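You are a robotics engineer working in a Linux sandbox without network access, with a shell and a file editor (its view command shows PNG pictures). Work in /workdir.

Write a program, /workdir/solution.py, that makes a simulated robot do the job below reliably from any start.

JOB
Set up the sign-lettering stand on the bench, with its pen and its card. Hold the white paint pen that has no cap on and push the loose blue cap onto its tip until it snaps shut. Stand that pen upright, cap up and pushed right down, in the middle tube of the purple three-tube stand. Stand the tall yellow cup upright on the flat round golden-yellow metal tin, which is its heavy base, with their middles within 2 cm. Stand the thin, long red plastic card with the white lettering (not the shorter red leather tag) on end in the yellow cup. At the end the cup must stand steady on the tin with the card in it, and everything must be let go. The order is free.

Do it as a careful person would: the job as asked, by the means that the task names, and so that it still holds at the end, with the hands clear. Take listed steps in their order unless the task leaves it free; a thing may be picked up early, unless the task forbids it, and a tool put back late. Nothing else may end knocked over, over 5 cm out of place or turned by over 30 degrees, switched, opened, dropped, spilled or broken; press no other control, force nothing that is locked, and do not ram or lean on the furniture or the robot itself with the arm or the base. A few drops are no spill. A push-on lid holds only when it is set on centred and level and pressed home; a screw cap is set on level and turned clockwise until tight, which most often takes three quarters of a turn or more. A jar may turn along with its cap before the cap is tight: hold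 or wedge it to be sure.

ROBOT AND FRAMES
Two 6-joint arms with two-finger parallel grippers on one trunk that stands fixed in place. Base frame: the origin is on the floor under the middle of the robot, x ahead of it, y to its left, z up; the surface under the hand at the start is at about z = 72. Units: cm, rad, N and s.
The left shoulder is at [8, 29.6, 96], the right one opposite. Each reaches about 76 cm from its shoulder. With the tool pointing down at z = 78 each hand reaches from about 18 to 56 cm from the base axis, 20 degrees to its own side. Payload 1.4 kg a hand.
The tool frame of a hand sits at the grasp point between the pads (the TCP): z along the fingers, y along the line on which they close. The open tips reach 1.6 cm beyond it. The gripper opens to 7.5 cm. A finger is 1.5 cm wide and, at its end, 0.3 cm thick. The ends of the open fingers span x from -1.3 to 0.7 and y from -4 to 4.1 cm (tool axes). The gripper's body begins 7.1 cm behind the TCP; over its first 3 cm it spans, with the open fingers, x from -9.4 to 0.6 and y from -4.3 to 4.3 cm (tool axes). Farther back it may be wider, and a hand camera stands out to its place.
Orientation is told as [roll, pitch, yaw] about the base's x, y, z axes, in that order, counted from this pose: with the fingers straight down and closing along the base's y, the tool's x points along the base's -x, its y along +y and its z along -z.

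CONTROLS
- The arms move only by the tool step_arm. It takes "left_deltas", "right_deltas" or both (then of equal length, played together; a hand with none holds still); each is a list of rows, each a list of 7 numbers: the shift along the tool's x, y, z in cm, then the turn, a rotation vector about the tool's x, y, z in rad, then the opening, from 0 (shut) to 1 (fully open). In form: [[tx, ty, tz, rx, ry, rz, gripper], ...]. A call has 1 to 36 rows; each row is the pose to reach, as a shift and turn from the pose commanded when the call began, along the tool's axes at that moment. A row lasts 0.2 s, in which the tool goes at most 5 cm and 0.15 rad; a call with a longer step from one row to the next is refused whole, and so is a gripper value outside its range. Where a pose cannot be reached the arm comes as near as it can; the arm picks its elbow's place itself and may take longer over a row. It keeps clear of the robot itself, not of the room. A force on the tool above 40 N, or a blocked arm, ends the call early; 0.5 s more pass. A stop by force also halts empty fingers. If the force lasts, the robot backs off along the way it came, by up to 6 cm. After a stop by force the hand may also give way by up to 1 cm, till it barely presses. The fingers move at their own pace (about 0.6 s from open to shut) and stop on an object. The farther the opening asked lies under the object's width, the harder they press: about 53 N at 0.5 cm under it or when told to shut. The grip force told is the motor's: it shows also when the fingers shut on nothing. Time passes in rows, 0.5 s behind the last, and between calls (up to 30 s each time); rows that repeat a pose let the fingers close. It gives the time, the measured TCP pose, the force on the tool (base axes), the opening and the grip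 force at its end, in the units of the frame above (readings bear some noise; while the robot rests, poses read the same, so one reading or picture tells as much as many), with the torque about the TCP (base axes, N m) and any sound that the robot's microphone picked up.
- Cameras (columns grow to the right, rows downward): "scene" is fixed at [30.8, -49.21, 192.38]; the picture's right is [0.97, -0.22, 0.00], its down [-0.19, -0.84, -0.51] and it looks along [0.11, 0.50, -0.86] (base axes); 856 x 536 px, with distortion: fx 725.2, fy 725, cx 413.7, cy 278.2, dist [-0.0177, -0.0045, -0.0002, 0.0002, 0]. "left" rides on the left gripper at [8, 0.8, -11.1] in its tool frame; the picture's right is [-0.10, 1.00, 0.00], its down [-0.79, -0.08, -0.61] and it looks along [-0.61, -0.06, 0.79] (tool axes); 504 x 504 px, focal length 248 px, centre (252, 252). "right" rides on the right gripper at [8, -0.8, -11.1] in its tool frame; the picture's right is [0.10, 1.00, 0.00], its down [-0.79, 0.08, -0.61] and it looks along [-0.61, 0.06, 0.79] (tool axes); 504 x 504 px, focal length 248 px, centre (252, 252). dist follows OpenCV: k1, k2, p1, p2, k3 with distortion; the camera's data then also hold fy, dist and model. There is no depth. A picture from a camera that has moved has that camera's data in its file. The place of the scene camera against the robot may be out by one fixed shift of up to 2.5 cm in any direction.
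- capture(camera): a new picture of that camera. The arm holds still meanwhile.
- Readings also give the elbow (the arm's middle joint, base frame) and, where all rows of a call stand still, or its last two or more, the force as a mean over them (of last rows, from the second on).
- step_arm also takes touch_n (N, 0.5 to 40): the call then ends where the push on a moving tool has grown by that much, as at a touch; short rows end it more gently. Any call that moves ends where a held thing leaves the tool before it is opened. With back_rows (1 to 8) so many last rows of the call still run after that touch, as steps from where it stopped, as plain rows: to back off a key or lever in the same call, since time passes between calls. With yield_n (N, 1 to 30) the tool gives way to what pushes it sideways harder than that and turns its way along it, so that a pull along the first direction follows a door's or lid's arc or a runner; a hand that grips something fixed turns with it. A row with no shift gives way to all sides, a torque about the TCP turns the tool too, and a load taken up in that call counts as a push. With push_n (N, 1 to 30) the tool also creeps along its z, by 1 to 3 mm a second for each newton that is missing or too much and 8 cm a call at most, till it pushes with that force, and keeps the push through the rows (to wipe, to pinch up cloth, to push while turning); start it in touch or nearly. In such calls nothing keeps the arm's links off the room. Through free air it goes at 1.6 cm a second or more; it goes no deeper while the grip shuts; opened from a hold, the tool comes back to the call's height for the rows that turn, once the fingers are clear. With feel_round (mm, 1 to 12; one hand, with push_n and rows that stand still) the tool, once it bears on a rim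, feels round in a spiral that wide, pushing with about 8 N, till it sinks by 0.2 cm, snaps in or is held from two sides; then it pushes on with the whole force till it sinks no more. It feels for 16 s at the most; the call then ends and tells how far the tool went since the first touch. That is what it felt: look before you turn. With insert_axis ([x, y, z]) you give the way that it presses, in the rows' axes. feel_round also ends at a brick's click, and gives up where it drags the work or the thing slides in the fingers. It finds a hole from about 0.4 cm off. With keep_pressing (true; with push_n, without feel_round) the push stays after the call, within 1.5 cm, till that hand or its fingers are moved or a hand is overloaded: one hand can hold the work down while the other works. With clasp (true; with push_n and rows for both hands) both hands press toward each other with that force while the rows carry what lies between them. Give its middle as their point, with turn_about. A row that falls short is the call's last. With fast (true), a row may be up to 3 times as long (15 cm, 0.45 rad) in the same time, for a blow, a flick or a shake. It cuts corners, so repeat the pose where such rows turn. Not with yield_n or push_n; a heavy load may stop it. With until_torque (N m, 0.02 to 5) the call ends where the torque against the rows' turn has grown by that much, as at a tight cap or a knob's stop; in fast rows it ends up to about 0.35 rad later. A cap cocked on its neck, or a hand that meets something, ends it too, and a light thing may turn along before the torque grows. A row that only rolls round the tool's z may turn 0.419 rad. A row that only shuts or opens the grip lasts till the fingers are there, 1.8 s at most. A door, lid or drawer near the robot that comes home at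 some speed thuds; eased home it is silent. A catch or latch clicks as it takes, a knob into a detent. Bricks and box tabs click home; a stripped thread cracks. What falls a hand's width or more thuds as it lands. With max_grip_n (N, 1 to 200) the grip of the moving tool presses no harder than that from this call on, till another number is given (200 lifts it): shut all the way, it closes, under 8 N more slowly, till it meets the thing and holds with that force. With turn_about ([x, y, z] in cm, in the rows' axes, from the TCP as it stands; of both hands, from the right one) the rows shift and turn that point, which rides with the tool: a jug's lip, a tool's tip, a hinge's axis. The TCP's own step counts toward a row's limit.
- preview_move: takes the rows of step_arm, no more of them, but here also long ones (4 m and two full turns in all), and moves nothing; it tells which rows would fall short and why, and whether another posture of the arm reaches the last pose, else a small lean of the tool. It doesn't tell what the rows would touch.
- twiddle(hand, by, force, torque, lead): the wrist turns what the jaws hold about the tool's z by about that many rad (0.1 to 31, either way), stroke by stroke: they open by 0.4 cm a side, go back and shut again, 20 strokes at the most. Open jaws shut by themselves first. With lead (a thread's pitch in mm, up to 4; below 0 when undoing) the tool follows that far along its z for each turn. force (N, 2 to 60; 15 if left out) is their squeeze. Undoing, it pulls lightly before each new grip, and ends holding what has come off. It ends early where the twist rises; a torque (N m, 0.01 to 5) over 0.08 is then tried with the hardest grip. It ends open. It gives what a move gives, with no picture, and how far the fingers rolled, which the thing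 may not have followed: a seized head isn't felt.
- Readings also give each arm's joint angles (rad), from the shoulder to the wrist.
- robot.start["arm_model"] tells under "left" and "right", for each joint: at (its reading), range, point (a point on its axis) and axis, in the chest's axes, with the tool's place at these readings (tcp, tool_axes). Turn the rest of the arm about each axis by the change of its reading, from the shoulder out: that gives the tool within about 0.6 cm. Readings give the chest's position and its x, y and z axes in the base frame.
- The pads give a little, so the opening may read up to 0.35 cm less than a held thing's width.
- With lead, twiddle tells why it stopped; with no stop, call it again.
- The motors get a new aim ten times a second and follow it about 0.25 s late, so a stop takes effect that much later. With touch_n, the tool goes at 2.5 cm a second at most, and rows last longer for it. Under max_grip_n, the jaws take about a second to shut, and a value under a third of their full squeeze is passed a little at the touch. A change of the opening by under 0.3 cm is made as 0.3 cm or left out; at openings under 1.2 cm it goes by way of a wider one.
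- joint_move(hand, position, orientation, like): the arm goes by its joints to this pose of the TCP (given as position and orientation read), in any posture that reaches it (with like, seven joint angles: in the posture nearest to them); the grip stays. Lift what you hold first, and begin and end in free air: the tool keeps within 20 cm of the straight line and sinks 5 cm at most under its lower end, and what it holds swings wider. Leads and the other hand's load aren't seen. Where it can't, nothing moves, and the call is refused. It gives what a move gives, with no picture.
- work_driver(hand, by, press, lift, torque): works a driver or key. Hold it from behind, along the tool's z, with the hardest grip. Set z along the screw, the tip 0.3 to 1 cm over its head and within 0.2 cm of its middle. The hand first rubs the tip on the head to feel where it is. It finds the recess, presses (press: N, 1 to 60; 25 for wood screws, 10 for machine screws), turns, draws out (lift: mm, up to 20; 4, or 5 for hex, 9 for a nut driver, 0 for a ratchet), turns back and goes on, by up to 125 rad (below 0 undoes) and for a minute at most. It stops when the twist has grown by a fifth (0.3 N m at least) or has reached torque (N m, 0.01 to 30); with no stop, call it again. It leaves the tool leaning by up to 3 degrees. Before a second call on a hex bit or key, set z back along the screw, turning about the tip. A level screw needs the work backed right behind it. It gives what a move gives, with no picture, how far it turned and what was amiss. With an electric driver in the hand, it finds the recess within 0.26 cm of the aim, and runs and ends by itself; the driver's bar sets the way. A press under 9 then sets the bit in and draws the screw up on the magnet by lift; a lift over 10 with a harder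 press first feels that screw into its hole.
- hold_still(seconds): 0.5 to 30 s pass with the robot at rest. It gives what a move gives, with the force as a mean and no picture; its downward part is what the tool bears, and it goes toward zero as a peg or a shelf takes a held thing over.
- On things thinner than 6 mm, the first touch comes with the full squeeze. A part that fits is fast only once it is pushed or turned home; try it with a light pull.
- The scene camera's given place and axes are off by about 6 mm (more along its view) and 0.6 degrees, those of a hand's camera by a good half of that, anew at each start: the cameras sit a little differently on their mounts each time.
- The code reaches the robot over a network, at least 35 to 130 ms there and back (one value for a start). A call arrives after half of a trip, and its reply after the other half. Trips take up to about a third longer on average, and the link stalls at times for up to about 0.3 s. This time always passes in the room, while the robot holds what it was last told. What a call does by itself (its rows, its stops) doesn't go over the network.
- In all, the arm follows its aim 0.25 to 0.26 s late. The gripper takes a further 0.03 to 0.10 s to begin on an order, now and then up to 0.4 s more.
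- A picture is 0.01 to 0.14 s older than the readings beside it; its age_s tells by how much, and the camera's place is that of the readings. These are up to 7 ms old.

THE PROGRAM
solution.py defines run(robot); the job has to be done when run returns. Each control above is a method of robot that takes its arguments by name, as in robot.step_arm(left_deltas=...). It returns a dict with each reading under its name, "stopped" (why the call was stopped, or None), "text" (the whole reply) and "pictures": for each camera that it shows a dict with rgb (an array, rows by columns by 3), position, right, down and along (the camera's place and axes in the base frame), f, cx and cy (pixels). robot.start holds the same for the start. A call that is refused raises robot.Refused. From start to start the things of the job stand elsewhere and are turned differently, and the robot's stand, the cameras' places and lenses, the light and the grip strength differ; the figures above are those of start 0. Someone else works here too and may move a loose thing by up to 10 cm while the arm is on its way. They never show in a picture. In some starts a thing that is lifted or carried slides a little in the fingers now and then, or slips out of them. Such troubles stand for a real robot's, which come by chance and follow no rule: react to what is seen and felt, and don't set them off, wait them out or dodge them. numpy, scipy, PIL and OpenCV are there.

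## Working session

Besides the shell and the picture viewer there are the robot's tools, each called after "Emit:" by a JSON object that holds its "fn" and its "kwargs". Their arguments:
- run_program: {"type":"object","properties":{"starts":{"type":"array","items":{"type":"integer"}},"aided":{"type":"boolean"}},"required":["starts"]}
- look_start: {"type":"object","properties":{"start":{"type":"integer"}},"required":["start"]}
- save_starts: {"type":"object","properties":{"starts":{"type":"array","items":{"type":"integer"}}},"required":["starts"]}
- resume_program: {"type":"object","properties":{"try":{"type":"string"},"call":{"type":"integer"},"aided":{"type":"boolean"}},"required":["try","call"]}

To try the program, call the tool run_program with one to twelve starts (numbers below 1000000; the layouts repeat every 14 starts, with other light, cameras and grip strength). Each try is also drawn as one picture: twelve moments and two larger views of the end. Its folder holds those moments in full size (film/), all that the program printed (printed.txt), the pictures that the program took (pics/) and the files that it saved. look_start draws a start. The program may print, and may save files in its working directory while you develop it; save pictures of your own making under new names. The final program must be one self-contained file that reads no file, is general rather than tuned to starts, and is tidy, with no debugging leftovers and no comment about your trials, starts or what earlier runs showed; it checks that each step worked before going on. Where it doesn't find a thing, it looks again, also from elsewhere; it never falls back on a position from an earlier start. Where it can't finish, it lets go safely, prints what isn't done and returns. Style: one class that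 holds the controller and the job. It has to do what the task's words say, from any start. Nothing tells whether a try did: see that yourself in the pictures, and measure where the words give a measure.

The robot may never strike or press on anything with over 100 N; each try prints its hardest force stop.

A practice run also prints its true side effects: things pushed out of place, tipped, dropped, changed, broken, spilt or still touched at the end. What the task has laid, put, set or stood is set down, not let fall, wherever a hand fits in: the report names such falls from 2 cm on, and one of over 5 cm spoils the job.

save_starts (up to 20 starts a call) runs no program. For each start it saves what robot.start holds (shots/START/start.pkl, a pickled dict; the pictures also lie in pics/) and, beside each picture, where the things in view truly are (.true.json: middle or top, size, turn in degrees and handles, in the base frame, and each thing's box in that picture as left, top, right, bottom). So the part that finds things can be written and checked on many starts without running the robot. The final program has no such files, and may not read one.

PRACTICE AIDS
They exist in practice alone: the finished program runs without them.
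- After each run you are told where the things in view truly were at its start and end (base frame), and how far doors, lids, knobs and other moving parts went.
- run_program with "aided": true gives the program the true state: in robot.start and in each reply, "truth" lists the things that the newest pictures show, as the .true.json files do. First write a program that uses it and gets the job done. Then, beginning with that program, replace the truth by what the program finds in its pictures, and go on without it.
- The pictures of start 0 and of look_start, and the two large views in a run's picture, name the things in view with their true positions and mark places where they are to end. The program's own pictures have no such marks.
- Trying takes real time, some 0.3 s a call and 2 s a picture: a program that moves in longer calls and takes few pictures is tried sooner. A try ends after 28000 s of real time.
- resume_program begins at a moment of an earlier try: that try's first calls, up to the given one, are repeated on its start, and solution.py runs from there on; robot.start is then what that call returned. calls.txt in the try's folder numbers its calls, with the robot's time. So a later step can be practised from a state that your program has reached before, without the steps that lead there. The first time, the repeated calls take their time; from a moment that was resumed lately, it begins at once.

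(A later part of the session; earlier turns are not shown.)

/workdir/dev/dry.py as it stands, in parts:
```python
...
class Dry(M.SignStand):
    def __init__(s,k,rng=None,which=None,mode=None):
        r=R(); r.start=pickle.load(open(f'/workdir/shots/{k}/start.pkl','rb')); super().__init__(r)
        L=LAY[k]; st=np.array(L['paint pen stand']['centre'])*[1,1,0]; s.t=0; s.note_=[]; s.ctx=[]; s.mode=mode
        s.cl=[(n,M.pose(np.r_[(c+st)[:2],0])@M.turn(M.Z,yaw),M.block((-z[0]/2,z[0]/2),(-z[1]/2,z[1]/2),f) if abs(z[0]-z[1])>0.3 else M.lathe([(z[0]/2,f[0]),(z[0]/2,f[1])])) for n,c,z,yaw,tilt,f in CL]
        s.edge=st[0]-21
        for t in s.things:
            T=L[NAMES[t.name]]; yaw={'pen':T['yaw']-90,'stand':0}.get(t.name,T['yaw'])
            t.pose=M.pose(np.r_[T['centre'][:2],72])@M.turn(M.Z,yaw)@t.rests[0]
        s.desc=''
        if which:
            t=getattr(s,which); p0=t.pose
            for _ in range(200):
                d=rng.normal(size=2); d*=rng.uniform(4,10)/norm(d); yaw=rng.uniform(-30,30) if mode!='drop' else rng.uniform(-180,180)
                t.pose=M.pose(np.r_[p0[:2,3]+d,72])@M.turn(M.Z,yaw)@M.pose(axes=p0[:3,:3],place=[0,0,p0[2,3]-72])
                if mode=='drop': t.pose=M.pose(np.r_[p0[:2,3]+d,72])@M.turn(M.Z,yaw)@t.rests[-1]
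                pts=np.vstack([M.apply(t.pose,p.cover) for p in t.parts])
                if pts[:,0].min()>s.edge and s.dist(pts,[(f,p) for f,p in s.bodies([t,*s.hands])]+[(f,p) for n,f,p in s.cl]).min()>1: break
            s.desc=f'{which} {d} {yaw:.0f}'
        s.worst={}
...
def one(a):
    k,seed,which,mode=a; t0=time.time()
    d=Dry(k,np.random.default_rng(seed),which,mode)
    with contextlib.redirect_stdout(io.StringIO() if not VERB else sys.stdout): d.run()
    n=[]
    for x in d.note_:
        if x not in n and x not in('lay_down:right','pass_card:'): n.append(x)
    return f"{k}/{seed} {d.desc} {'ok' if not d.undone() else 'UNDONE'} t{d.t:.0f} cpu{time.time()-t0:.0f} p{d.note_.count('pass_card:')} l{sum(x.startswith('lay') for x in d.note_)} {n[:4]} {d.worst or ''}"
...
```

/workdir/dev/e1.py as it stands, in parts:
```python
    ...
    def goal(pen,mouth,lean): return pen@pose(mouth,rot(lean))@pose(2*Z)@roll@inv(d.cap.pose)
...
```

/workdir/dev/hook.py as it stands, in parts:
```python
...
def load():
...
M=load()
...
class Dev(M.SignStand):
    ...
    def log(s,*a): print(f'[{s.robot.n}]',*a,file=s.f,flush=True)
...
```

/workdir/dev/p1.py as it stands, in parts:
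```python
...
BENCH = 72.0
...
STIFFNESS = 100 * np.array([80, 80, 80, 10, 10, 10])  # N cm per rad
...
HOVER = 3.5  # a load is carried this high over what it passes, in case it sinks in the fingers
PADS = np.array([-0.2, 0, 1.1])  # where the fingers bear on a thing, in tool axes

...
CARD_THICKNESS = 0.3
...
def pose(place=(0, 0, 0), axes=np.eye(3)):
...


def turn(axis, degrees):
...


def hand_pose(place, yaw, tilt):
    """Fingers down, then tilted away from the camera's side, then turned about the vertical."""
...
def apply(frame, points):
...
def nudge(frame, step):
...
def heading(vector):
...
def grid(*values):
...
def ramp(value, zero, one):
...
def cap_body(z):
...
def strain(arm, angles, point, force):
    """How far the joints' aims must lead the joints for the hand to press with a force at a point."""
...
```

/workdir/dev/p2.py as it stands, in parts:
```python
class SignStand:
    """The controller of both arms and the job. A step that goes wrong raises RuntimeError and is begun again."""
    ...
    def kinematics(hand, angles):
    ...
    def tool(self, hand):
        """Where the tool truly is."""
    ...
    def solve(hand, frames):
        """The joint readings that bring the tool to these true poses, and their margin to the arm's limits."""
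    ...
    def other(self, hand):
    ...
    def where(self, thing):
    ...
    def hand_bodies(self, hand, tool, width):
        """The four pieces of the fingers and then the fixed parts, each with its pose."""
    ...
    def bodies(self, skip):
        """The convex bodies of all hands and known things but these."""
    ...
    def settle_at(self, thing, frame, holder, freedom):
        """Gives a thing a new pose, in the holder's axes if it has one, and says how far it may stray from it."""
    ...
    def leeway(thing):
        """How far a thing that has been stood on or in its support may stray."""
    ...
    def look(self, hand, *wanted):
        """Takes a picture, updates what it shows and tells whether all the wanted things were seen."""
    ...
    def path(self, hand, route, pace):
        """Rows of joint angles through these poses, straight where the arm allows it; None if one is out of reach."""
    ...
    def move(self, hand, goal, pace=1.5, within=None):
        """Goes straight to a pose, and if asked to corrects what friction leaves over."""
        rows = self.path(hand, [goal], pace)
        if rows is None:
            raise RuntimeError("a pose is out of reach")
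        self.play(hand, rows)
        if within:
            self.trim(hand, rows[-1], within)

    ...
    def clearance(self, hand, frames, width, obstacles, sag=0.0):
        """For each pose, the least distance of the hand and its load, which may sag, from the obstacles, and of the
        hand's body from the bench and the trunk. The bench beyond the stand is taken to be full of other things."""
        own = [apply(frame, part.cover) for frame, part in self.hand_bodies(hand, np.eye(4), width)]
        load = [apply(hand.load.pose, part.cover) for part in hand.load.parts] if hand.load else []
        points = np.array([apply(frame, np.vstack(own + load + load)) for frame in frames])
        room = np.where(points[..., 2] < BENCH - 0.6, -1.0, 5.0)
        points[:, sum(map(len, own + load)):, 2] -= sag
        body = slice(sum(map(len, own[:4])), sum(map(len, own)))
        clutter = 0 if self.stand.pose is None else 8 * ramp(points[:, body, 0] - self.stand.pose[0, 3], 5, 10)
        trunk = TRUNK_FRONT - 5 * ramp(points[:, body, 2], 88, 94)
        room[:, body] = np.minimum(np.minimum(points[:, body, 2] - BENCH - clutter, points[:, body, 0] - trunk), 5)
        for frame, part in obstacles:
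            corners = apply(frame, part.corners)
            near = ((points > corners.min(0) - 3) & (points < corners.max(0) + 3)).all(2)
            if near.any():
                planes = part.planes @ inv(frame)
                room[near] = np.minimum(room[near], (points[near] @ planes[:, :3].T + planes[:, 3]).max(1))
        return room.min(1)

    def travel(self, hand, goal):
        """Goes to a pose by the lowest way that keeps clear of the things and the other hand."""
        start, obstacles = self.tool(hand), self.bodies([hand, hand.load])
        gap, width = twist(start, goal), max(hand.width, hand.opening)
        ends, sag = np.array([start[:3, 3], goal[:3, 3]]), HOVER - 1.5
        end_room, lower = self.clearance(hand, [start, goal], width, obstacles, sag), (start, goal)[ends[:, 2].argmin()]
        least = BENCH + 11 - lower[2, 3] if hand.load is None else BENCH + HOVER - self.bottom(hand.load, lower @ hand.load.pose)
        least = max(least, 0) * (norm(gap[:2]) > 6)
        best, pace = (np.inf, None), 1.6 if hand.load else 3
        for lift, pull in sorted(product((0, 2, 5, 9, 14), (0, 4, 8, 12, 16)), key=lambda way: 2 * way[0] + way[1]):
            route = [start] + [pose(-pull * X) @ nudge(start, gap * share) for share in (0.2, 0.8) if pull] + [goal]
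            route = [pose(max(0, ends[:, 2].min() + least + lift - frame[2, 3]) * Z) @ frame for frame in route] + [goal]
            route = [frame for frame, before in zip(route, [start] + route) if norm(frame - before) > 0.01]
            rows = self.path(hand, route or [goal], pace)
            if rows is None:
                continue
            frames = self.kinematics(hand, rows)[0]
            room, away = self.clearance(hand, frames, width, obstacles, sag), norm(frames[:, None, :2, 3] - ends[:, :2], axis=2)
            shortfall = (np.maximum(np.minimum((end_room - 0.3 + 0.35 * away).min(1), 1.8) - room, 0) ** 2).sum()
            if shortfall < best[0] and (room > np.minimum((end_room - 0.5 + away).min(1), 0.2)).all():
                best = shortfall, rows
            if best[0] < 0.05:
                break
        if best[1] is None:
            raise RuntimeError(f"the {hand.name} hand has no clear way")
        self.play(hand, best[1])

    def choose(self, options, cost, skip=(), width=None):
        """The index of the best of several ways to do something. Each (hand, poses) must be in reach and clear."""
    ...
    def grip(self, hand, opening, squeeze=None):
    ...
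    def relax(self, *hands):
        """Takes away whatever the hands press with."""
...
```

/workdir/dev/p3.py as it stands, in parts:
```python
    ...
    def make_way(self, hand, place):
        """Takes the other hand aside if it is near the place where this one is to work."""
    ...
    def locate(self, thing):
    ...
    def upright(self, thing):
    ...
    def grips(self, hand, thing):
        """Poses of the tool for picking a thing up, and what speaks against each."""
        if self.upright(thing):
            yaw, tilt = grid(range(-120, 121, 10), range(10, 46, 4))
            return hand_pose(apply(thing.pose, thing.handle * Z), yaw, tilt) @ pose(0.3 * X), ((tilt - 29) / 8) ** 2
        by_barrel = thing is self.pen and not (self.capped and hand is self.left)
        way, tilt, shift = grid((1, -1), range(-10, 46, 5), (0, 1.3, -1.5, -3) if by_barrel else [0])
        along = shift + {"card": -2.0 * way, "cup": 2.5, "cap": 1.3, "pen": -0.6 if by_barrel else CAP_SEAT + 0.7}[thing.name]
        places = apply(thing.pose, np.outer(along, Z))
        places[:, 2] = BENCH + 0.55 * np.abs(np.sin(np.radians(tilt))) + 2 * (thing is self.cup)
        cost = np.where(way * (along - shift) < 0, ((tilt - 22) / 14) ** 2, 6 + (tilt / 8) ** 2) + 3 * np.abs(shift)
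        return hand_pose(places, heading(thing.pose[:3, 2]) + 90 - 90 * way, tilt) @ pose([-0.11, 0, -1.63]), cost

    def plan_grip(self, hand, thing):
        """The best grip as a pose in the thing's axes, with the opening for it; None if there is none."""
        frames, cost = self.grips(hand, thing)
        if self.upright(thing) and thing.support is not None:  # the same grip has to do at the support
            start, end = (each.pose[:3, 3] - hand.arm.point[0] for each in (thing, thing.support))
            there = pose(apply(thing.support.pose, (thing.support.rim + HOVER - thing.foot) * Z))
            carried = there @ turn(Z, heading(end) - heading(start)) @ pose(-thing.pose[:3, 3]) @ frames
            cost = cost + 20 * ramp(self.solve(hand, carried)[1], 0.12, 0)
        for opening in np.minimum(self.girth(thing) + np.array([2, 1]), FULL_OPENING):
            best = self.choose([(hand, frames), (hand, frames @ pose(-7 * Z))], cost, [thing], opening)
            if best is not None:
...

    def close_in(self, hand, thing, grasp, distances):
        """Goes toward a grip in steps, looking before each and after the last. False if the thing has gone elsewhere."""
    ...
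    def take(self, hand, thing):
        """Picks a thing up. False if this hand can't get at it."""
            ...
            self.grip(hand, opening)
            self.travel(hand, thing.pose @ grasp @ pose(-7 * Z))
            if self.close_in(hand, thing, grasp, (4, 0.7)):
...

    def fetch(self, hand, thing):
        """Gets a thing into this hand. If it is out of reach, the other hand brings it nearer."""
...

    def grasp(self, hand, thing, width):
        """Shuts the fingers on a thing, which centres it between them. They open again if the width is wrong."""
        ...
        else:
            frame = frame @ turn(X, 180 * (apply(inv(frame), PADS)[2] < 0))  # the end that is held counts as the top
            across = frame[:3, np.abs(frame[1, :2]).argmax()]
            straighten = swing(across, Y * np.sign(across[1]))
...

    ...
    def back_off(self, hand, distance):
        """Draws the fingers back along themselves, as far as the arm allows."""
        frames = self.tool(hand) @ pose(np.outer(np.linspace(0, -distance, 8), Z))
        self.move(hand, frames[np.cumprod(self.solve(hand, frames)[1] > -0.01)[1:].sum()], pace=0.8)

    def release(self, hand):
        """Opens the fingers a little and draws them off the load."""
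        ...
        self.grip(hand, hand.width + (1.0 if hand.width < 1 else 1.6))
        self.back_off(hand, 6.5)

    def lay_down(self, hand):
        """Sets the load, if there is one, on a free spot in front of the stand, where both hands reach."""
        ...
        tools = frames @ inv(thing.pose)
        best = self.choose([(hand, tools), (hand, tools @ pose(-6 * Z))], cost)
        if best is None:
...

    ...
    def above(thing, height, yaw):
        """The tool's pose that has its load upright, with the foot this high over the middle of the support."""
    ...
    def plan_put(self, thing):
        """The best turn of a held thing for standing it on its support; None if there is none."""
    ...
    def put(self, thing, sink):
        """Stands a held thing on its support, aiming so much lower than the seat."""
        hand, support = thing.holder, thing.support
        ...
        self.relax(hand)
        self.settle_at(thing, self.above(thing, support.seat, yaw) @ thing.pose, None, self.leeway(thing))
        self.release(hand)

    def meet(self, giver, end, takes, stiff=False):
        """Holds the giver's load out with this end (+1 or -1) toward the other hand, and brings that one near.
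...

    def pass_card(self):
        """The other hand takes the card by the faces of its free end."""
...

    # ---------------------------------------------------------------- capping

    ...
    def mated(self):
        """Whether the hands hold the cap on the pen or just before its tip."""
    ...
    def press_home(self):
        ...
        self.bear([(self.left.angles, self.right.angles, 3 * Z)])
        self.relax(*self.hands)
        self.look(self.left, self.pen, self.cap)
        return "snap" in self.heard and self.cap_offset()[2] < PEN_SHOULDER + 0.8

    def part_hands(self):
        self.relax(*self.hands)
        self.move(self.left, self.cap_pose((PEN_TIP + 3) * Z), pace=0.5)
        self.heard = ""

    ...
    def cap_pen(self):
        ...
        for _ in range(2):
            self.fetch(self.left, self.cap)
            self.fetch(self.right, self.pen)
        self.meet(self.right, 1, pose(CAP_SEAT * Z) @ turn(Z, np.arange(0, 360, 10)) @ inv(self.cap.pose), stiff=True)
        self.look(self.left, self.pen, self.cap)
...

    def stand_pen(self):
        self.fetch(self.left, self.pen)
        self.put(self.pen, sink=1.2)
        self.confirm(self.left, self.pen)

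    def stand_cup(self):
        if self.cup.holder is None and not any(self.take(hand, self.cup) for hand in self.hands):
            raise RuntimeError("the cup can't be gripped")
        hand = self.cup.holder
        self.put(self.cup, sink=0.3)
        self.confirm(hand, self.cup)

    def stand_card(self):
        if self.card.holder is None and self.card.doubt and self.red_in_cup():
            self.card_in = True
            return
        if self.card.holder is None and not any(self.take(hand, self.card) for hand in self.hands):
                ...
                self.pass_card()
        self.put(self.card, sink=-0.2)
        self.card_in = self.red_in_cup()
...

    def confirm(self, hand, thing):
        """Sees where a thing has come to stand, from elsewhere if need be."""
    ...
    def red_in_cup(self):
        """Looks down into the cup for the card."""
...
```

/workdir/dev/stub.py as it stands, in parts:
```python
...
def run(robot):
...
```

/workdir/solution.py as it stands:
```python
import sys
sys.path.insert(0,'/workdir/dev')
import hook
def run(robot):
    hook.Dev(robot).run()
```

```bash
cd /workdir; export OMP_NUM_THREADS=1 OPENBLAS_NUM_THREADS=1; python3 - <<'E'
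def sub(f,a,b,n=1):
    s=open(f).read(); assert s.count(a)==n,(f,a,s.count(a)); open(f,'w').write(s.replace(a,b))
def between(f,a,b,new):
    s=open(f).read(); i=s.index(a); j=s.index(b,i); open(f,'w').write(s[:i]+new+s[j:])
p1,p2,p3='dev/p1.py','dev/p2.py','dev/p3.py'
between(p3,'        by_barrel = thing is self.pen','        places = apply(thing.pose, np.outer','''        way, tilt, shift = grid((1, -1), range(-10, 46, 5), (0, 1.3, -1.5, -3) if thing is self.pen else [0])
        along = shift + {"card": -2.0 * way, "cup": -2.5, "cap": -1.4, "pen": -0.6}[thing.name]
''')
sub(p3,'''"""Poses of the tool for picking a thing up, and what speaks against each."""''','''"""Poses of the tool for picking a thing up, and what speaks against each. An upright thing is taken by its
        top end; a lying one so that this end stays free."""''')
between(p3,'    def fetch(self','    def grasp(self','''    def pick_up(self, thing, first):
        """Gets a thing into a hand: into this one, if it can get at it."""
        if thing.holder is None and not (self.take(first, thing) or self.take(self.other(first), thing)):
            raise RuntimeError(f"the {thing.name} can't be gripped")

    def fetch(self, hand, thing):
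        """Gets a thing into this hand. If it is out of reach, the other hand brings it nearer."""
        self.pick_up(thing, hand)
        if thing.holder is not hand:
            self.lay_down(thing.holder)
            if not self.take(hand, thing):
                raise RuntimeError(f"the {thing.name} can't be gripped")

    def hold_by_top(self, thing, hand):
        """Gets a thing held by its top end, in this hand if that may be. A lying one has to go through both hands."""
        if thing.holder is None:
            self.locate(thing)
            self.pick_up(thing, hand if self.upright(thing) else self.other(hand))
        if thing.pose[2, 2] > -0.6 or thing is self.card and thing.holder.held_width > 1:
            self.hand_over(thing)

''')
sub(p3,'''            frame = frame @ turn(X, 180 * (apply(inv(frame), PADS)[2] < 0))  # the end that is held counts as the top
''','')
between(p3,'    def meet(self','    # ---------------------------------------------------------------- capping','''    def meet(self, giver, takes, stiff=False):
        """Holds the giver's load out with its top toward the other hand, and brings that one near. Of the other
        hand's poses in the load's axes, the one that was chosen is returned."""
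        thing, taker, aloft = giver.load, self.other(giver), pose(100 * Z)
        in_the_way = [(aloft @ frame, part) for frame, part in self.hand_bodies(giver, self.tool(giver), giver.width)]
        room = np.min([self.clearance(taker, aloft @ self.where(thing) @ pose(back * Z) @ takes, taker.width, in_the_way)
                       for back in (0, 3, 7)], 0)
        unfit = 3 * np.abs((thing.pose @ takes)[:, 1, 1]) * stiff + 10 * ramp(room, 1.5, 0)
        x, y, z, yaw, rise, roll = grid((42, 47), (-10, 0, 10), (13, 18, 24), range(0, 360, 15), (-20, 0, 20, 40), range(0, 360, 15))
        offers = pose(np.c_[x, y, BENCH + z]) @ turn(Z, yaw) @ turn(Y, 90 - rise) @ turn(Z, roll) @ pose(-4 * Z)
        offer, index = grid(np.flatnonzero(self.solve(giver, offers @ inv(thing.pose))[1] > 0.05), np.argsort(unfit)[:10]).astype(int)
        offers = offers[offer]
        gives, joins, waits = offers @ inv(thing.pose), offers @ takes[index], offers @ pose(7 * Z) @ takes[index]
        cost = z[offer] / 5 + unfit[index]
        if stiff:
            cost += 10 * np.max([strain(hand.arm, self.solve(hand, frames)[0], offers[:, :3, 3], offers[:, :3, 2]) ** 2 @ STIFFNESS
                                 for hand, frames in ((giver, gives), (taker, joins))], 0)
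        best = self.choose([(giver, gives), (taker, joins), (taker, waits)], cost)
        if best is None:
            raise RuntimeError("the hands can't meet")
        self.make_way(giver, gives[best, :3, 3])
        self.travel(giver, gives[best])
        self.look(giver, thing)
        self.travel(taker, self.where(thing) @ pose(7 * Z) @ takes[index[best]])
        return takes[index[best]]

    def hand_over(self, thing):
        """The other hand takes a thing by its top end; of the card it takes the faces of whichever end is free."""
        giver, taker = thing.holder, self.other(thing.holder)
        width, yaws, tilt = thing.width, np.arange(0, 360, 15), 33
        if thing is self.card:
            width, yaws = CARD_THICKNESS, np.array([90, 270])
            thing.pose = thing.pose @ turn(X, 180 * (apply(inv(thing.pose), PADS)[2] > 0))
        if thing.support is not None:  # the hand reaches the farther the more it is tilted
            self.locate(thing.support)
            place = apply(thing.support.pose, (thing.support.rim + HOVER - thing.foot + thing.handle) * Z)
            tilts = np.array([33, 37, 41, 45])
            tilt = tilts[np.argmax(self.solve(taker, hand_pose(place, heading(place - taker.arm.point[0]), tilts))[1] > 0.06)]
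        self.lay_down(taker)
        self.grip(taker, width + 2)
        grasp = self.meet(giver, hand_pose(thing.handle * Z, yaws, tilt) @ pose((0.3 if thing.round else -0.3) * X))
        if self.close_in(taker, thing, grasp, (3.5, 2)):
            self.move(taker, self.where(thing) @ grasp, pace=0.5, within=0.15)
            if self.grasp(taker, thing, width):
                self.release(giver)
                self.look(taker, thing)
                return
        self.back_off(taker, 6)
        raise RuntimeError(f"the {thing.name} couldn't be handed over")

''')
sub(p3,'''            self.fetch(self.left, self.cap)
''','''            self.hold_by_top(self.cap, self.left)
            self.fetch(self.left, self.cap)
''')
sub(p3,'self.meet(self.right, 1, pose','self.meet(self.right, pose')
between(p3,'    def stand_pen(self','        self.put(self.card','''    def stand_pen(self):
        self.hold_by_top(self.pen, self.left)
        self.confirm(self.put(self.pen, sink=1.2), self.pen)

    def stand_cup(self):
        self.hold_by_top(self.cup, self.left)
        self.confirm(self.put(self.cup, sink=0.3), self.cup)

    def stand_card(self):
        if self.card.holder is None and self.card.doubt and self.red_in_cup():
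            self.card_in = True
            return
        self.hold_by_top(self.card, self.right)
        if self.plan_put(self.card) is None:
            self.hand_over(self.card)
''')
sub(p3,'''        self.settle_at(thing, self.above(thing, support.seat, yaw) @ thing.pose, None, self.leeway(thing))
        self.release(hand)
''','''        self.settle_at(thing, self.above(thing, support.seat, yaw) @ thing.pose, None, self.leeway(thing))
        self.release(hand)
        return hand
''')
sub(p3,'''"""Stands a held thing on its support, aiming so much lower than the seat."""''','''"""Stands a held thing on its support, aiming so much lower than the seat. Returns the hand that did it."""''')
sub(p3,'''        self.relax(*self.hands)
        for hand in () if self.mated() else self.hands:
            if self.clearance(hand, [self.tool(hand)], hand.width, self.bodies([hand, hand.load]))[0] < 1:
                if hand.load is None:
                    self.back_off(hand, 4)
                else:
                    self.move(hand, pose(3 * Z) @ self.tool(hand), pace=0.8)
''','''        self.relax(*self.hands)
        for hand in () if self.mated() else sorted(self.hands, key=lambda hand: hand.load is not None):
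            if self.clearance(hand, [self.tool(hand)], hand.width, self.bodies([hand, hand.load]))[0] < 1:
                if hand.load is None:
                    self.back_off(hand, 4)
                else:
                    self.move(hand, pose(3 * Z) @ self.tool(hand), pace=0.8)
''')
sub('dev/hook.py','pass_card','hand_over')
s=open('dev/dry.py').read().replace("'pass_card:')","'hand_over:card')").replace('pass_card','hand_over')
s=s.replace("        if which:\n","        if which=='capped':\n            which='pen'; s.capped=True; s.pen.parts=[s.pen.parts[0],M.cap_body(M.CAP_SEAT)]; s.things=s.things[:-1]; s.pen.pose[:2,3]=st[:2]+[-9,0]\n        if which:\n")
s=s.replace("t.rests[-1]","t.rests[0 if which=='card' else -1]")
open('dev/dry.py','w').write(s)
E
python3 dev/dry.py 'range(14)' | sed "s/'hook[0-9]* unreachable',* *//g"; time timeout 500 python3 dev/dry.py 'range(14)' cap,cup,capped 'range(2)' drop > /tmp/dry2.txt; grep -c " ok " /tmp/dry2.txt; grep -E "UNDONE|FAIL|ROW|\{" /tmp/dry2.txt | sed "s/'hook[0-9]* unreachable',* *//g" | cut -c1-300
```

```text
0/0  ok t286 cpu2 p1 l1 [] 
1/0  ok t275 cpu2 p1 l1 [] 
2/0  ok t277 cpu2 p1 l1 [] 
3/0  ok t286 cpu2 p1 l1 [] 
4/0  ok t282 cpu3 p1 l1 [] 
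5/0  ok t279 cpu2 p1 l1 [] 
6/0  ok t272 cpu2 p1 l1 [] 
7/0  ok t271 cpu3 p1 l1 [] 
8/0  ok t277 cpu2 p1 l1 [] 
9/0  ok t285 cpu2 p1 l1 [] 
10/0  ok t281 cpu2 p1 l1 [] 
11/0  ok t282 cpu3 p1 l1 [] 
12/0  ok t281 cpu3 p1 l1 [] 
13/0  ok t317 cpu4 p1 l1 ['FAIL stand_card:/put:card/make_way:right/park:left: the left hand has no clear way'] 
79
6/601 cap [ 8.  -0.4] 105 UNDONE t49 cpu0 p0 l0 ["FAIL cap_pen:: the cap can't be gripped"] 
13/1300 cap [-3.7 -8.7] -156 ok t308 cpu4 p1 l0 ['hand_over:cap', 'FAIL stand_card:/put:card/make_way:right/park:left: the left hand has no clear way'] 
13/1301 cap [ 2.7 -4.4] -170 ok t307 cpu4 p1 l0 ['hand_over:cap', 'FAIL stand_card:/put:card/make_way:right/park:left: the left hand has no clear way'] 
4/401 cup [-4.3  0.5] 128 ok t307 cpu4 p1 l1 ['hand_over:cup'] {('printed vase', 'stand_cup:/hand_over:cup/meet:left'): 0.8, ('printed vase', 'stand_cup:/hand_over:cup'): 0.8}
7/701 cup [0.6 4.6] -159 UNDONE t223 cpu7 p0 l2 ['hand_over:cup', 'FAIL stand_cup:/hand_over:cup/meet:left: the left hand has no clear way', 'lay_down:left', 'FAIL lay_down:left: the left hand has no clear way'] {('printed vase', 'stand_cup:/take:left,cup'): -0.2, ('printed vase', ''): -0.2}
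11/1101 cup [ 1.5 -8.8] 142 ok t324 cpu4 p1 l1 ['hand_over:cup'] {('printed vase', 'stand_cup:/take:left,cup'): 0.9}
12/1200 cup [ 5.5 -5.9] -114 ok t320 cpu4 p1 l1 ['hand_over:cup'] {('printed vase', 'stand_cup:/take:left,cup'): 0.6}
13/1300 cup [0.5 4.2] -2 ok t356 cpu5 p1 l1 ['hand_over:cup', 'FAIL stand_card:/put:card/make_way:right/park:left: the left hand has no clear way'] 
13/1301 cup [ 2.7 -4.4] -170 ok t357 cpu5 p1 l1 ['hand_over:cup', 'FAIL stand_card:/put:card/make_way:right/park:left: the left hand has no clear way'] 
2/201 pen [2.1 6.7] 21 ok t243 cpu3 p1 l0 ['hand_over:pen', 'FAIL stand_pen:/put:pen/make_way:left/park:right: the right hand has no clear way'] 
4/400 pen [-7.5  2.9] 63 ok t241 cpu3 p1 l0 ['hand_over:pen', 'FAIL stand_pen:/put:pen/make_way:left/park:right: the right hand has no clear way'] 
6/600 pen [-6.8 -6.6] -55 UNDONE t68 cpu1 p0 l0 ['FAIL stand_pen:/take:right,pen: the right hand has no clear way'] 
6/601 pen [-8.3  3.8] 102 ok t245 cpu3 p1 l0 ['hand_over:pen', 'FAIL stand_pen:/put:pen/make_way:left/park:right: the right hand has no clear way'] 
7/700 pen [-4.9  3.6] 139 UNDONE t107 cpu8 p0 l15 ['hand_over:pen', 'FAIL stand_pen:/put:pen/lay_down:right: there is no place for the pen', 'FAIL lay_down:right: there is no place for the pen'] 
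8/800 pen [3.7 6.9] 18 ok t239 cpu3 p1 l0 ['hand_over:pen', 'FAIL stand_pen:/put:pen/make_way:left/park:right: the right hand has no clear way'] 
8/801 pen [1.1 9. ] 35 ok t240 cpu3 p1 l0 ['hand_over:pen', 'FAIL stand_pen:/put:pen/make_way:left/park:right: the right hand has no clear way'] 
12/1201 pen [-0.9  7.3] 179 ok t265 cpu3 p1 l1 ["FAIL stand_pen:/put:pen: the pen can't be brought to the stand in this grip", 'hand_over:pen'] 
13/1300 pen [-1.5 -9.8] -98 UNDONE t48 cpu2 p0 l0 ["FAIL stand_pen:: the pen can't be gripped"] 
13/1301 pen [-4.   4.2] -95 ok t264 cpu4 p1 l0 ['hand_over:pen', 'FAIL stand_card:/put:card/make_way:right/park:left: the left hand has no clear way'] 
real	2m2.803s
user	3m53.392s
sys	0m5.698s
```

```bash
cd /workdir; export OMP_NUM_THREADS=1 OPENBLAS_NUM_THREADS=1; cat > /tmp/a.py <<'E'
import sys;sys.path.insert(0,'/workdir/dev')
from dry import *
np.set_printoptions(precision=1,linewidth=220)
def tr(s,hand,goal):
    try: M.SignStand.travel(s,hand,goal)
    except RuntimeError:
        if getattr(s,'shown',0): raise
        s.shown=1
        st=s.tool(hand); print(hand.name,'start',st[:3,3],st[:3,2],st[:3,0],hand.angles,'goal',goal[:3,3],goal[:3,2],'other',s.tool(s.other(hand))[:3,3],s.tool(s.other(hand))[:3,2])
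        ob=s.bodies([hand,hand.load]); print(' ends',s.clearance(hand,[st,goal],hand.width,ob,2),s.clearance(hand,[st,goal],hand.width,[],2))
        for up in (0,5,10):
          rows=s.path(hand,[M.pose(up*M.Z)@st,goal] if up else [goal],3)
          if rows is not None: fr=s.kinematics(hand,rows)[0]; print(' ',up,s.clearance(hand,fr,hand.width,ob,2)[::2],s.clearance(hand,fr,hand.width,[],2).min())
        raise
Dry.travel=tr
for a in [(13,0,None,None),(2,201,'capped','drop'),(6,600,'capped','drop'),(7,701,'cup','drop')]:
    d=Dry(a[0],np.random.default_rng(a[1]),a[2],a[3]); print(a)
    d.attempt=lambda step,*x:(step(*x),True)[1]
    try: d.run()
    except RuntimeError as e: print(e)
E
python3 /tmp/a.py
```

```text
(13, 0, None, None)
left start [35.6 -1.6 88.6] [ 0.8 -0.3 -0.5] [ 0.3  0.9 -0.2] [ 1.1  0.4  2.3 -0.5  2.2 -1. ] goal [33.  31.7 96. ] [ 0.3  0.  -1. ] other [41.8 -9.  84.9] [-0.3  0.8 -0.5]
 ends [-1.5  5. ] [-1.5  5. ]
  0 [-1.5 -1.4 -1.2 -0.8  0.   1.2  2.7  4.5  5.   5.   5.   5.   5.   5.   5. ] -1.5041758094414561
  5 [-1.5 -1.5 -1.5 -1.3 -1.  -0.4  0.5  1.9  3.6  5.   5.   5.   5.   5.   5.   5. ] -1.5118226525135405
  10 [-1.5 -1.5 -1.5 -1.5 -1.4 -1.2 -0.8  0.   1.2  2.7  4.5  5.   5.   5.   5.   5.   5.   5. ] -1.5118226525135547
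the left hand has no clear way
(2, 201, 'capped', 'drop')
right start [34.   2.5 86.9] [ 0.7  0.5 -0.5] [-0.  -0.7 -0.7] [ 1.   0.3  2.4 -0.6  2.  -0.3] goal [ 33. -26.  96.] [ 0.3  0.  -1. ] other [42.5 12.  86. ] [-0.1 -0.7 -0.7]
 ends [-0.1  5. ] [-0.1  5. ]
  0 [-0.   0.2  0.7  1.8  3.4  4.8  5.   5.   5.   5.   5. ] -0.0315694065145351
  5 [-0.1 -0.1  0.   0.4  1.2  2.5  4.3  4.8  5.   5.   5.   5. ] -0.053910603718627215
  10 [-0.1 -0.1 -0.1 -0.   0.2  0.7  1.8  3.4  4.8  5.   5.   5.   5.   5. ] -0.053910603718627215
the right hand has no clear way
(6, 600, 'capped', 'drop')
right start [45.1 -8.1 88.2] [ 0.3  0.2 -0.9] [-0.8 -0.5 -0.3] [ 0.5  0.6  1.5  0.8  1.6 -0. ] goal [44.5  6.6 79.8] [-0.3  0.4 -0.9] other [32.9 34.4 96.2] [ 0.3 -0.  -1. ]
 ends [5. 5.] [5. 5.]
  0 [5. 5. 5. 5. 5. 5. 5. 5. 5. 5. 5. 5. 5.] 5.0
  5 [5. 5. 5. 5. 5. 5. 5. 5. 5. 5. 5. 5. 5. 5. 5.] 5.0
  10 [5. 5. 5. 5. 5. 5. 5. 5. 5. 5. 5. 5. 5. 5. 5. 5.] 5.0
the right hand has no clear way
(7, 701, 'cup', 'drop')
left start [62.8 33.  77.4] [ 0.3  0.1 -0.9] [-0.9 -0.3 -0.4] [-0.   1.3  0.5  0.9  1.7  0.3] goal [46.  12.3 81.2] [ 0.  -0.5 -0.8] other [ 32.8 -26.2  96.1] [ 0.3 -0.  -1. ]
 ends [5.  2.8] [5. 5.]
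  0 [5.  5.  2.1 1.4 1.7 2.5 2.7] 5.0
the left hand has no clear way
```

```bash
cd /workdir; export OMP_NUM_THREADS=1 OPENBLAS_NUM_THREADS=1; python3 - <<'E'
def sub(f,a,b,n=1):
    s=open(f).read(); assert s.count(a)==n,(f,a,s.count(a)); open(f,'w').write(s.replace(a,b))
def between(f,a,b,new):
    s=open(f).read(); i=s.index(a); j=s.index(b,i); open(f,'w').write(s[:i]+new+s[j:])
p1,p2,p3='dev/p1.py','dev/p2.py','dev/p3.py'
between(p2,'        for lift, pull in sorted(','            if rows is None:\n                continue','''        lifts = (0, 2, 5, 9, 14)
        detours = sorted(product(lifts, np.outer((0, -4, -8, -12, -16), X)), key=lambda way: 2 * way[0] + norm(way[1]))
        for lift, shift in detours + list(product(lifts, (8 * hand.side * Y, 4 * X))):
            route = [start] + [pose(shift) @ nudge(start, gap * share) for share in (0.2, 0.8) if shift.any()] + [goal]
            route = [pose(max(0, lower[2, 3] + least + lift - frame[2, 3]) * Z) @ frame for frame in route]
            route = [frame for frame in route if self.solve(hand, frame)[1][0] > -0.01] + [goal]
            route = [frame for frame, before in zip(route, [start] + route) if norm(frame - before) > 0.01]
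            rows = self.path(hand, route or [goal], pace)
''')
sub(p3,'''        best = self.choose([(giver, gives), (taker, joins), (taker, waits)], cost)
''','''        best = self.choose([(giver, gives), (giver, gives @ pose(-RETREAT * Z)), (taker, joins), (taker, waits)], cost)
''')
sub(p3,'self.back_off(hand, 6.5)','self.back_off(hand, RETREAT)')
sub(p3,'(hand, tools @ pose(-6 * Z))','(hand, tools @ pose(-RETREAT * Z))')
sub(p3,'(hand, frames @ pose(-7 * Z))','(hand, frames @ pose(-RETREAT * Z))')
sub(p3,'thing.pose @ grasp @ pose(-7 * Z)','thing.pose @ grasp @ pose(-RETREAT * Z)')
sub(p3,'''        self.move(hand, frames[np.cumprod(self.solve(hand, frames)[1] > -0.01)[1:].sum()], pace=0.8)''',
'''        allowed = (self.solve(hand, frames)[1] > -0.01) & (self.clearance(hand, frames, hand.width, []) > -1)
        self.move(hand, frames[np.cumprod(allowed[1:]).sum()], pace=0.8)''')
sub(p2,'BENCH - 0.6, -1.0, 5.0)','BENCH - 0.6, -0.5, 5.0)')
sub(p1,'PADS = np.array','RETREAT = 7.0  # the fingers come from so far back, and go back as far\nPADS = np.array')
E
python3 dev/dry.py 'range(14)' | sed "s/'hook[0-9]* unreachable',* *//g"; time timeout 500 python3 dev/dry.py 'range(14)' cap,cup,capped 'range(3)' drop > /tmp/dry2.txt; grep -c " ok " /tmp/dry2.txt; grep -E "UNDONE|FAIL|ROW" /tmp/dry2.txt | sed "s/'hook[0-9]* unreachable',* *//g" | cut -c1-300
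```

```text
0/0  ok t294 cpu3 p1 l1 [] 
1/0  ok t274 cpu3 p1 l1 [] 
2/0  ok t278 cpu3 p1 l1 [] 
3/0  ok t284 cpu3 p1 l1 [] 
4/0  ok t279 cpu3 p1 l1 [] 
5/0  ok t276 cpu3 p1 l1 [] 
6/0  ok t280 cpu3 p1 l1 [] 
7/0  ok t277 cpu3 p1 l1 [] 
8/0  ok t276 cpu3 p1 l1 [] 
9/0  ok t281 cpu3 p1 l1 [] 
10/0  ok t276 cpu3 p1 l1 [] 
11/0  ok t281 cpu3 p1 l1 [] 
12/0  ok t280 cpu3 p1 l1 [] 
13/0  ok t287 cpu3 p1 l1 [] 
121
6/601 cap [ 8.  -0.4] 105 UNDONE t49 cpu0 p0 l0 ["FAIL cap_pen:: the cap can't be gripped"] 
6/602 cup [ 5.9 -3.6] 30 UNDONE t185 cpu2 p0 l1 ["FAIL stand_cup:: the cup can't be gripped"] 
7/702 cup [1.  4.2] 106 UNDONE t180 cpu2 p0 l1 ["FAIL stand_cup:: the cup can't be gripped"] 
7/700 pen [-4.9  3.6] 139 UNDONE t108 cpu7 p0 l15 ['hand_over:pen', 'FAIL stand_pen:/put:pen/lay_down:right: there is no place for the pen', 'FAIL lay_down:right: there is no place for the pen'] 
12/1201 pen [-0.9  7.3] 179 ok t267 cpu3 p1 l1 ["FAIL stand_pen:/put:pen: the pen can't be brought to the stand in this grip", 'hand_over:pen'] 
13/1300 pen [-1.5 -9.8] -98 UNDONE t48 cpu2 p0 l0 ["FAIL stand_pen:: the pen can't be gripped"] 
real	3m0.085s
user	5m47.092s
sys	0m8.007s
```

```bash
cd /workdir; export OMP_NUM_THREADS=1 OPENBLAS_NUM_THREADS=1; python3 - <<'E'
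def sub(f,a,b,n=1):
    s=open(f).read(); assert s.count(a)==n,(f,a,s.count(a)); open(f,'w').write(s.replace(a,b))
p1,p2,p3='dev/p1.py','dev/p2.py','dev/p3.py'
sub(p3,'''        if thing.holder is None:
            self.locate(thing)
            self.pick_up(thing, hand if self.upright(thing) else self.other(hand))
''','''        if thing.holder is None:
            self.locate(thing)
            if self.upright(thing):
                self.pick_up(thing, hand)
            else:
                self.fetch(self.other(hand), thing)
''')
sub(p3,'(0, 1.3, -1.5, -3)','(0, 1.3, -1.5, -3, -4.3)')
open('dev/hook.py','a').write('''
class Drop(Dev):
    """practice only: lets a load fall once, half way through its nth carry"""
    plan=None; maxfail=6
    def play(s,hand,rows):
        if s.plan and hand.load is not None and len(rows)>12:
            name='capped' if hand.load is s.pen and s.capped else hand.load.name
            if name==s.plan[0]:
                s.nth=getattr(s,'nth',0)+1
                if s.nth==s.plan[1]:
                    share,tip=s.plan[2:]; s.plan=None; k=int(len(rows)*share); Dev.play(s,hand,rows[:k]); key=hand.name+'_deltas'
                    w=min(1,(hand.width+2)/7.5); up=s.tool(hand)[2,:3]*(3 if tip else 0); ax=(s.tool(hand)[:3,:3].T@np.cross(np.cross(M.Z,s.tool(hand)[:3,1]),M.Z)) if 0 else np.array([1.,0,0])
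                    R=[[*map(float,up*a),*map(float,ax*tip*a),0.] for a in np.linspace(0,1,10)[1:]]
                    s.robot.step_arm(**{key:R+[R[-1][:6]+[w]]*5+[[*map(float,up*(1+2*a)),*R[-1][3:6],w] for a in (.3,.6,1)]*bool(tip)+([[*map(float,up*3*a),*map(float,ax*tip*a),w] for a in np.linspace(1,0,10)[1:]] if tip else [])})
                    s.log('DROPPED',name); return Dev.play(s,hand,rows[k:] if len(rows)>k else rows[-1:])
        return Dev.play(s,hand,rows)
''')
E
cat > dev/stub_drop.py <<'E'
import sys
sys.path.insert(0,'/workdir/dev')
import hook,numpy as np,pickle
PLANS=eval(open('/workdir/dev/plans.txt').read())
def run(robot):
    T={t['name']:t for t in robot.start['truth']}
    L=pickle.load(open('/workdir/dev/clutter.pkl','rb'))[1]
    k=min(range(14),key=lambda k:np.linalg.norm(np.array(L[k]['colour swatch']['centre'])-T['colour swatch']['centre']))
    d=hook.Drop(robot); d.plan=PLANS.get(k); d.run()
E
cat > dev/plans.txt <<'E'
{1:('cap',1,0.5,0),2:('pen',1,0.6,0),3:('capped',1,0.5,0),5:('cup',1,0.4,0.9),8:('card',2,0.5,0),9:('cap',2,0.7,0)}
E
cp dev/stub_drop.py solution.py
```

```text
(no output)
```

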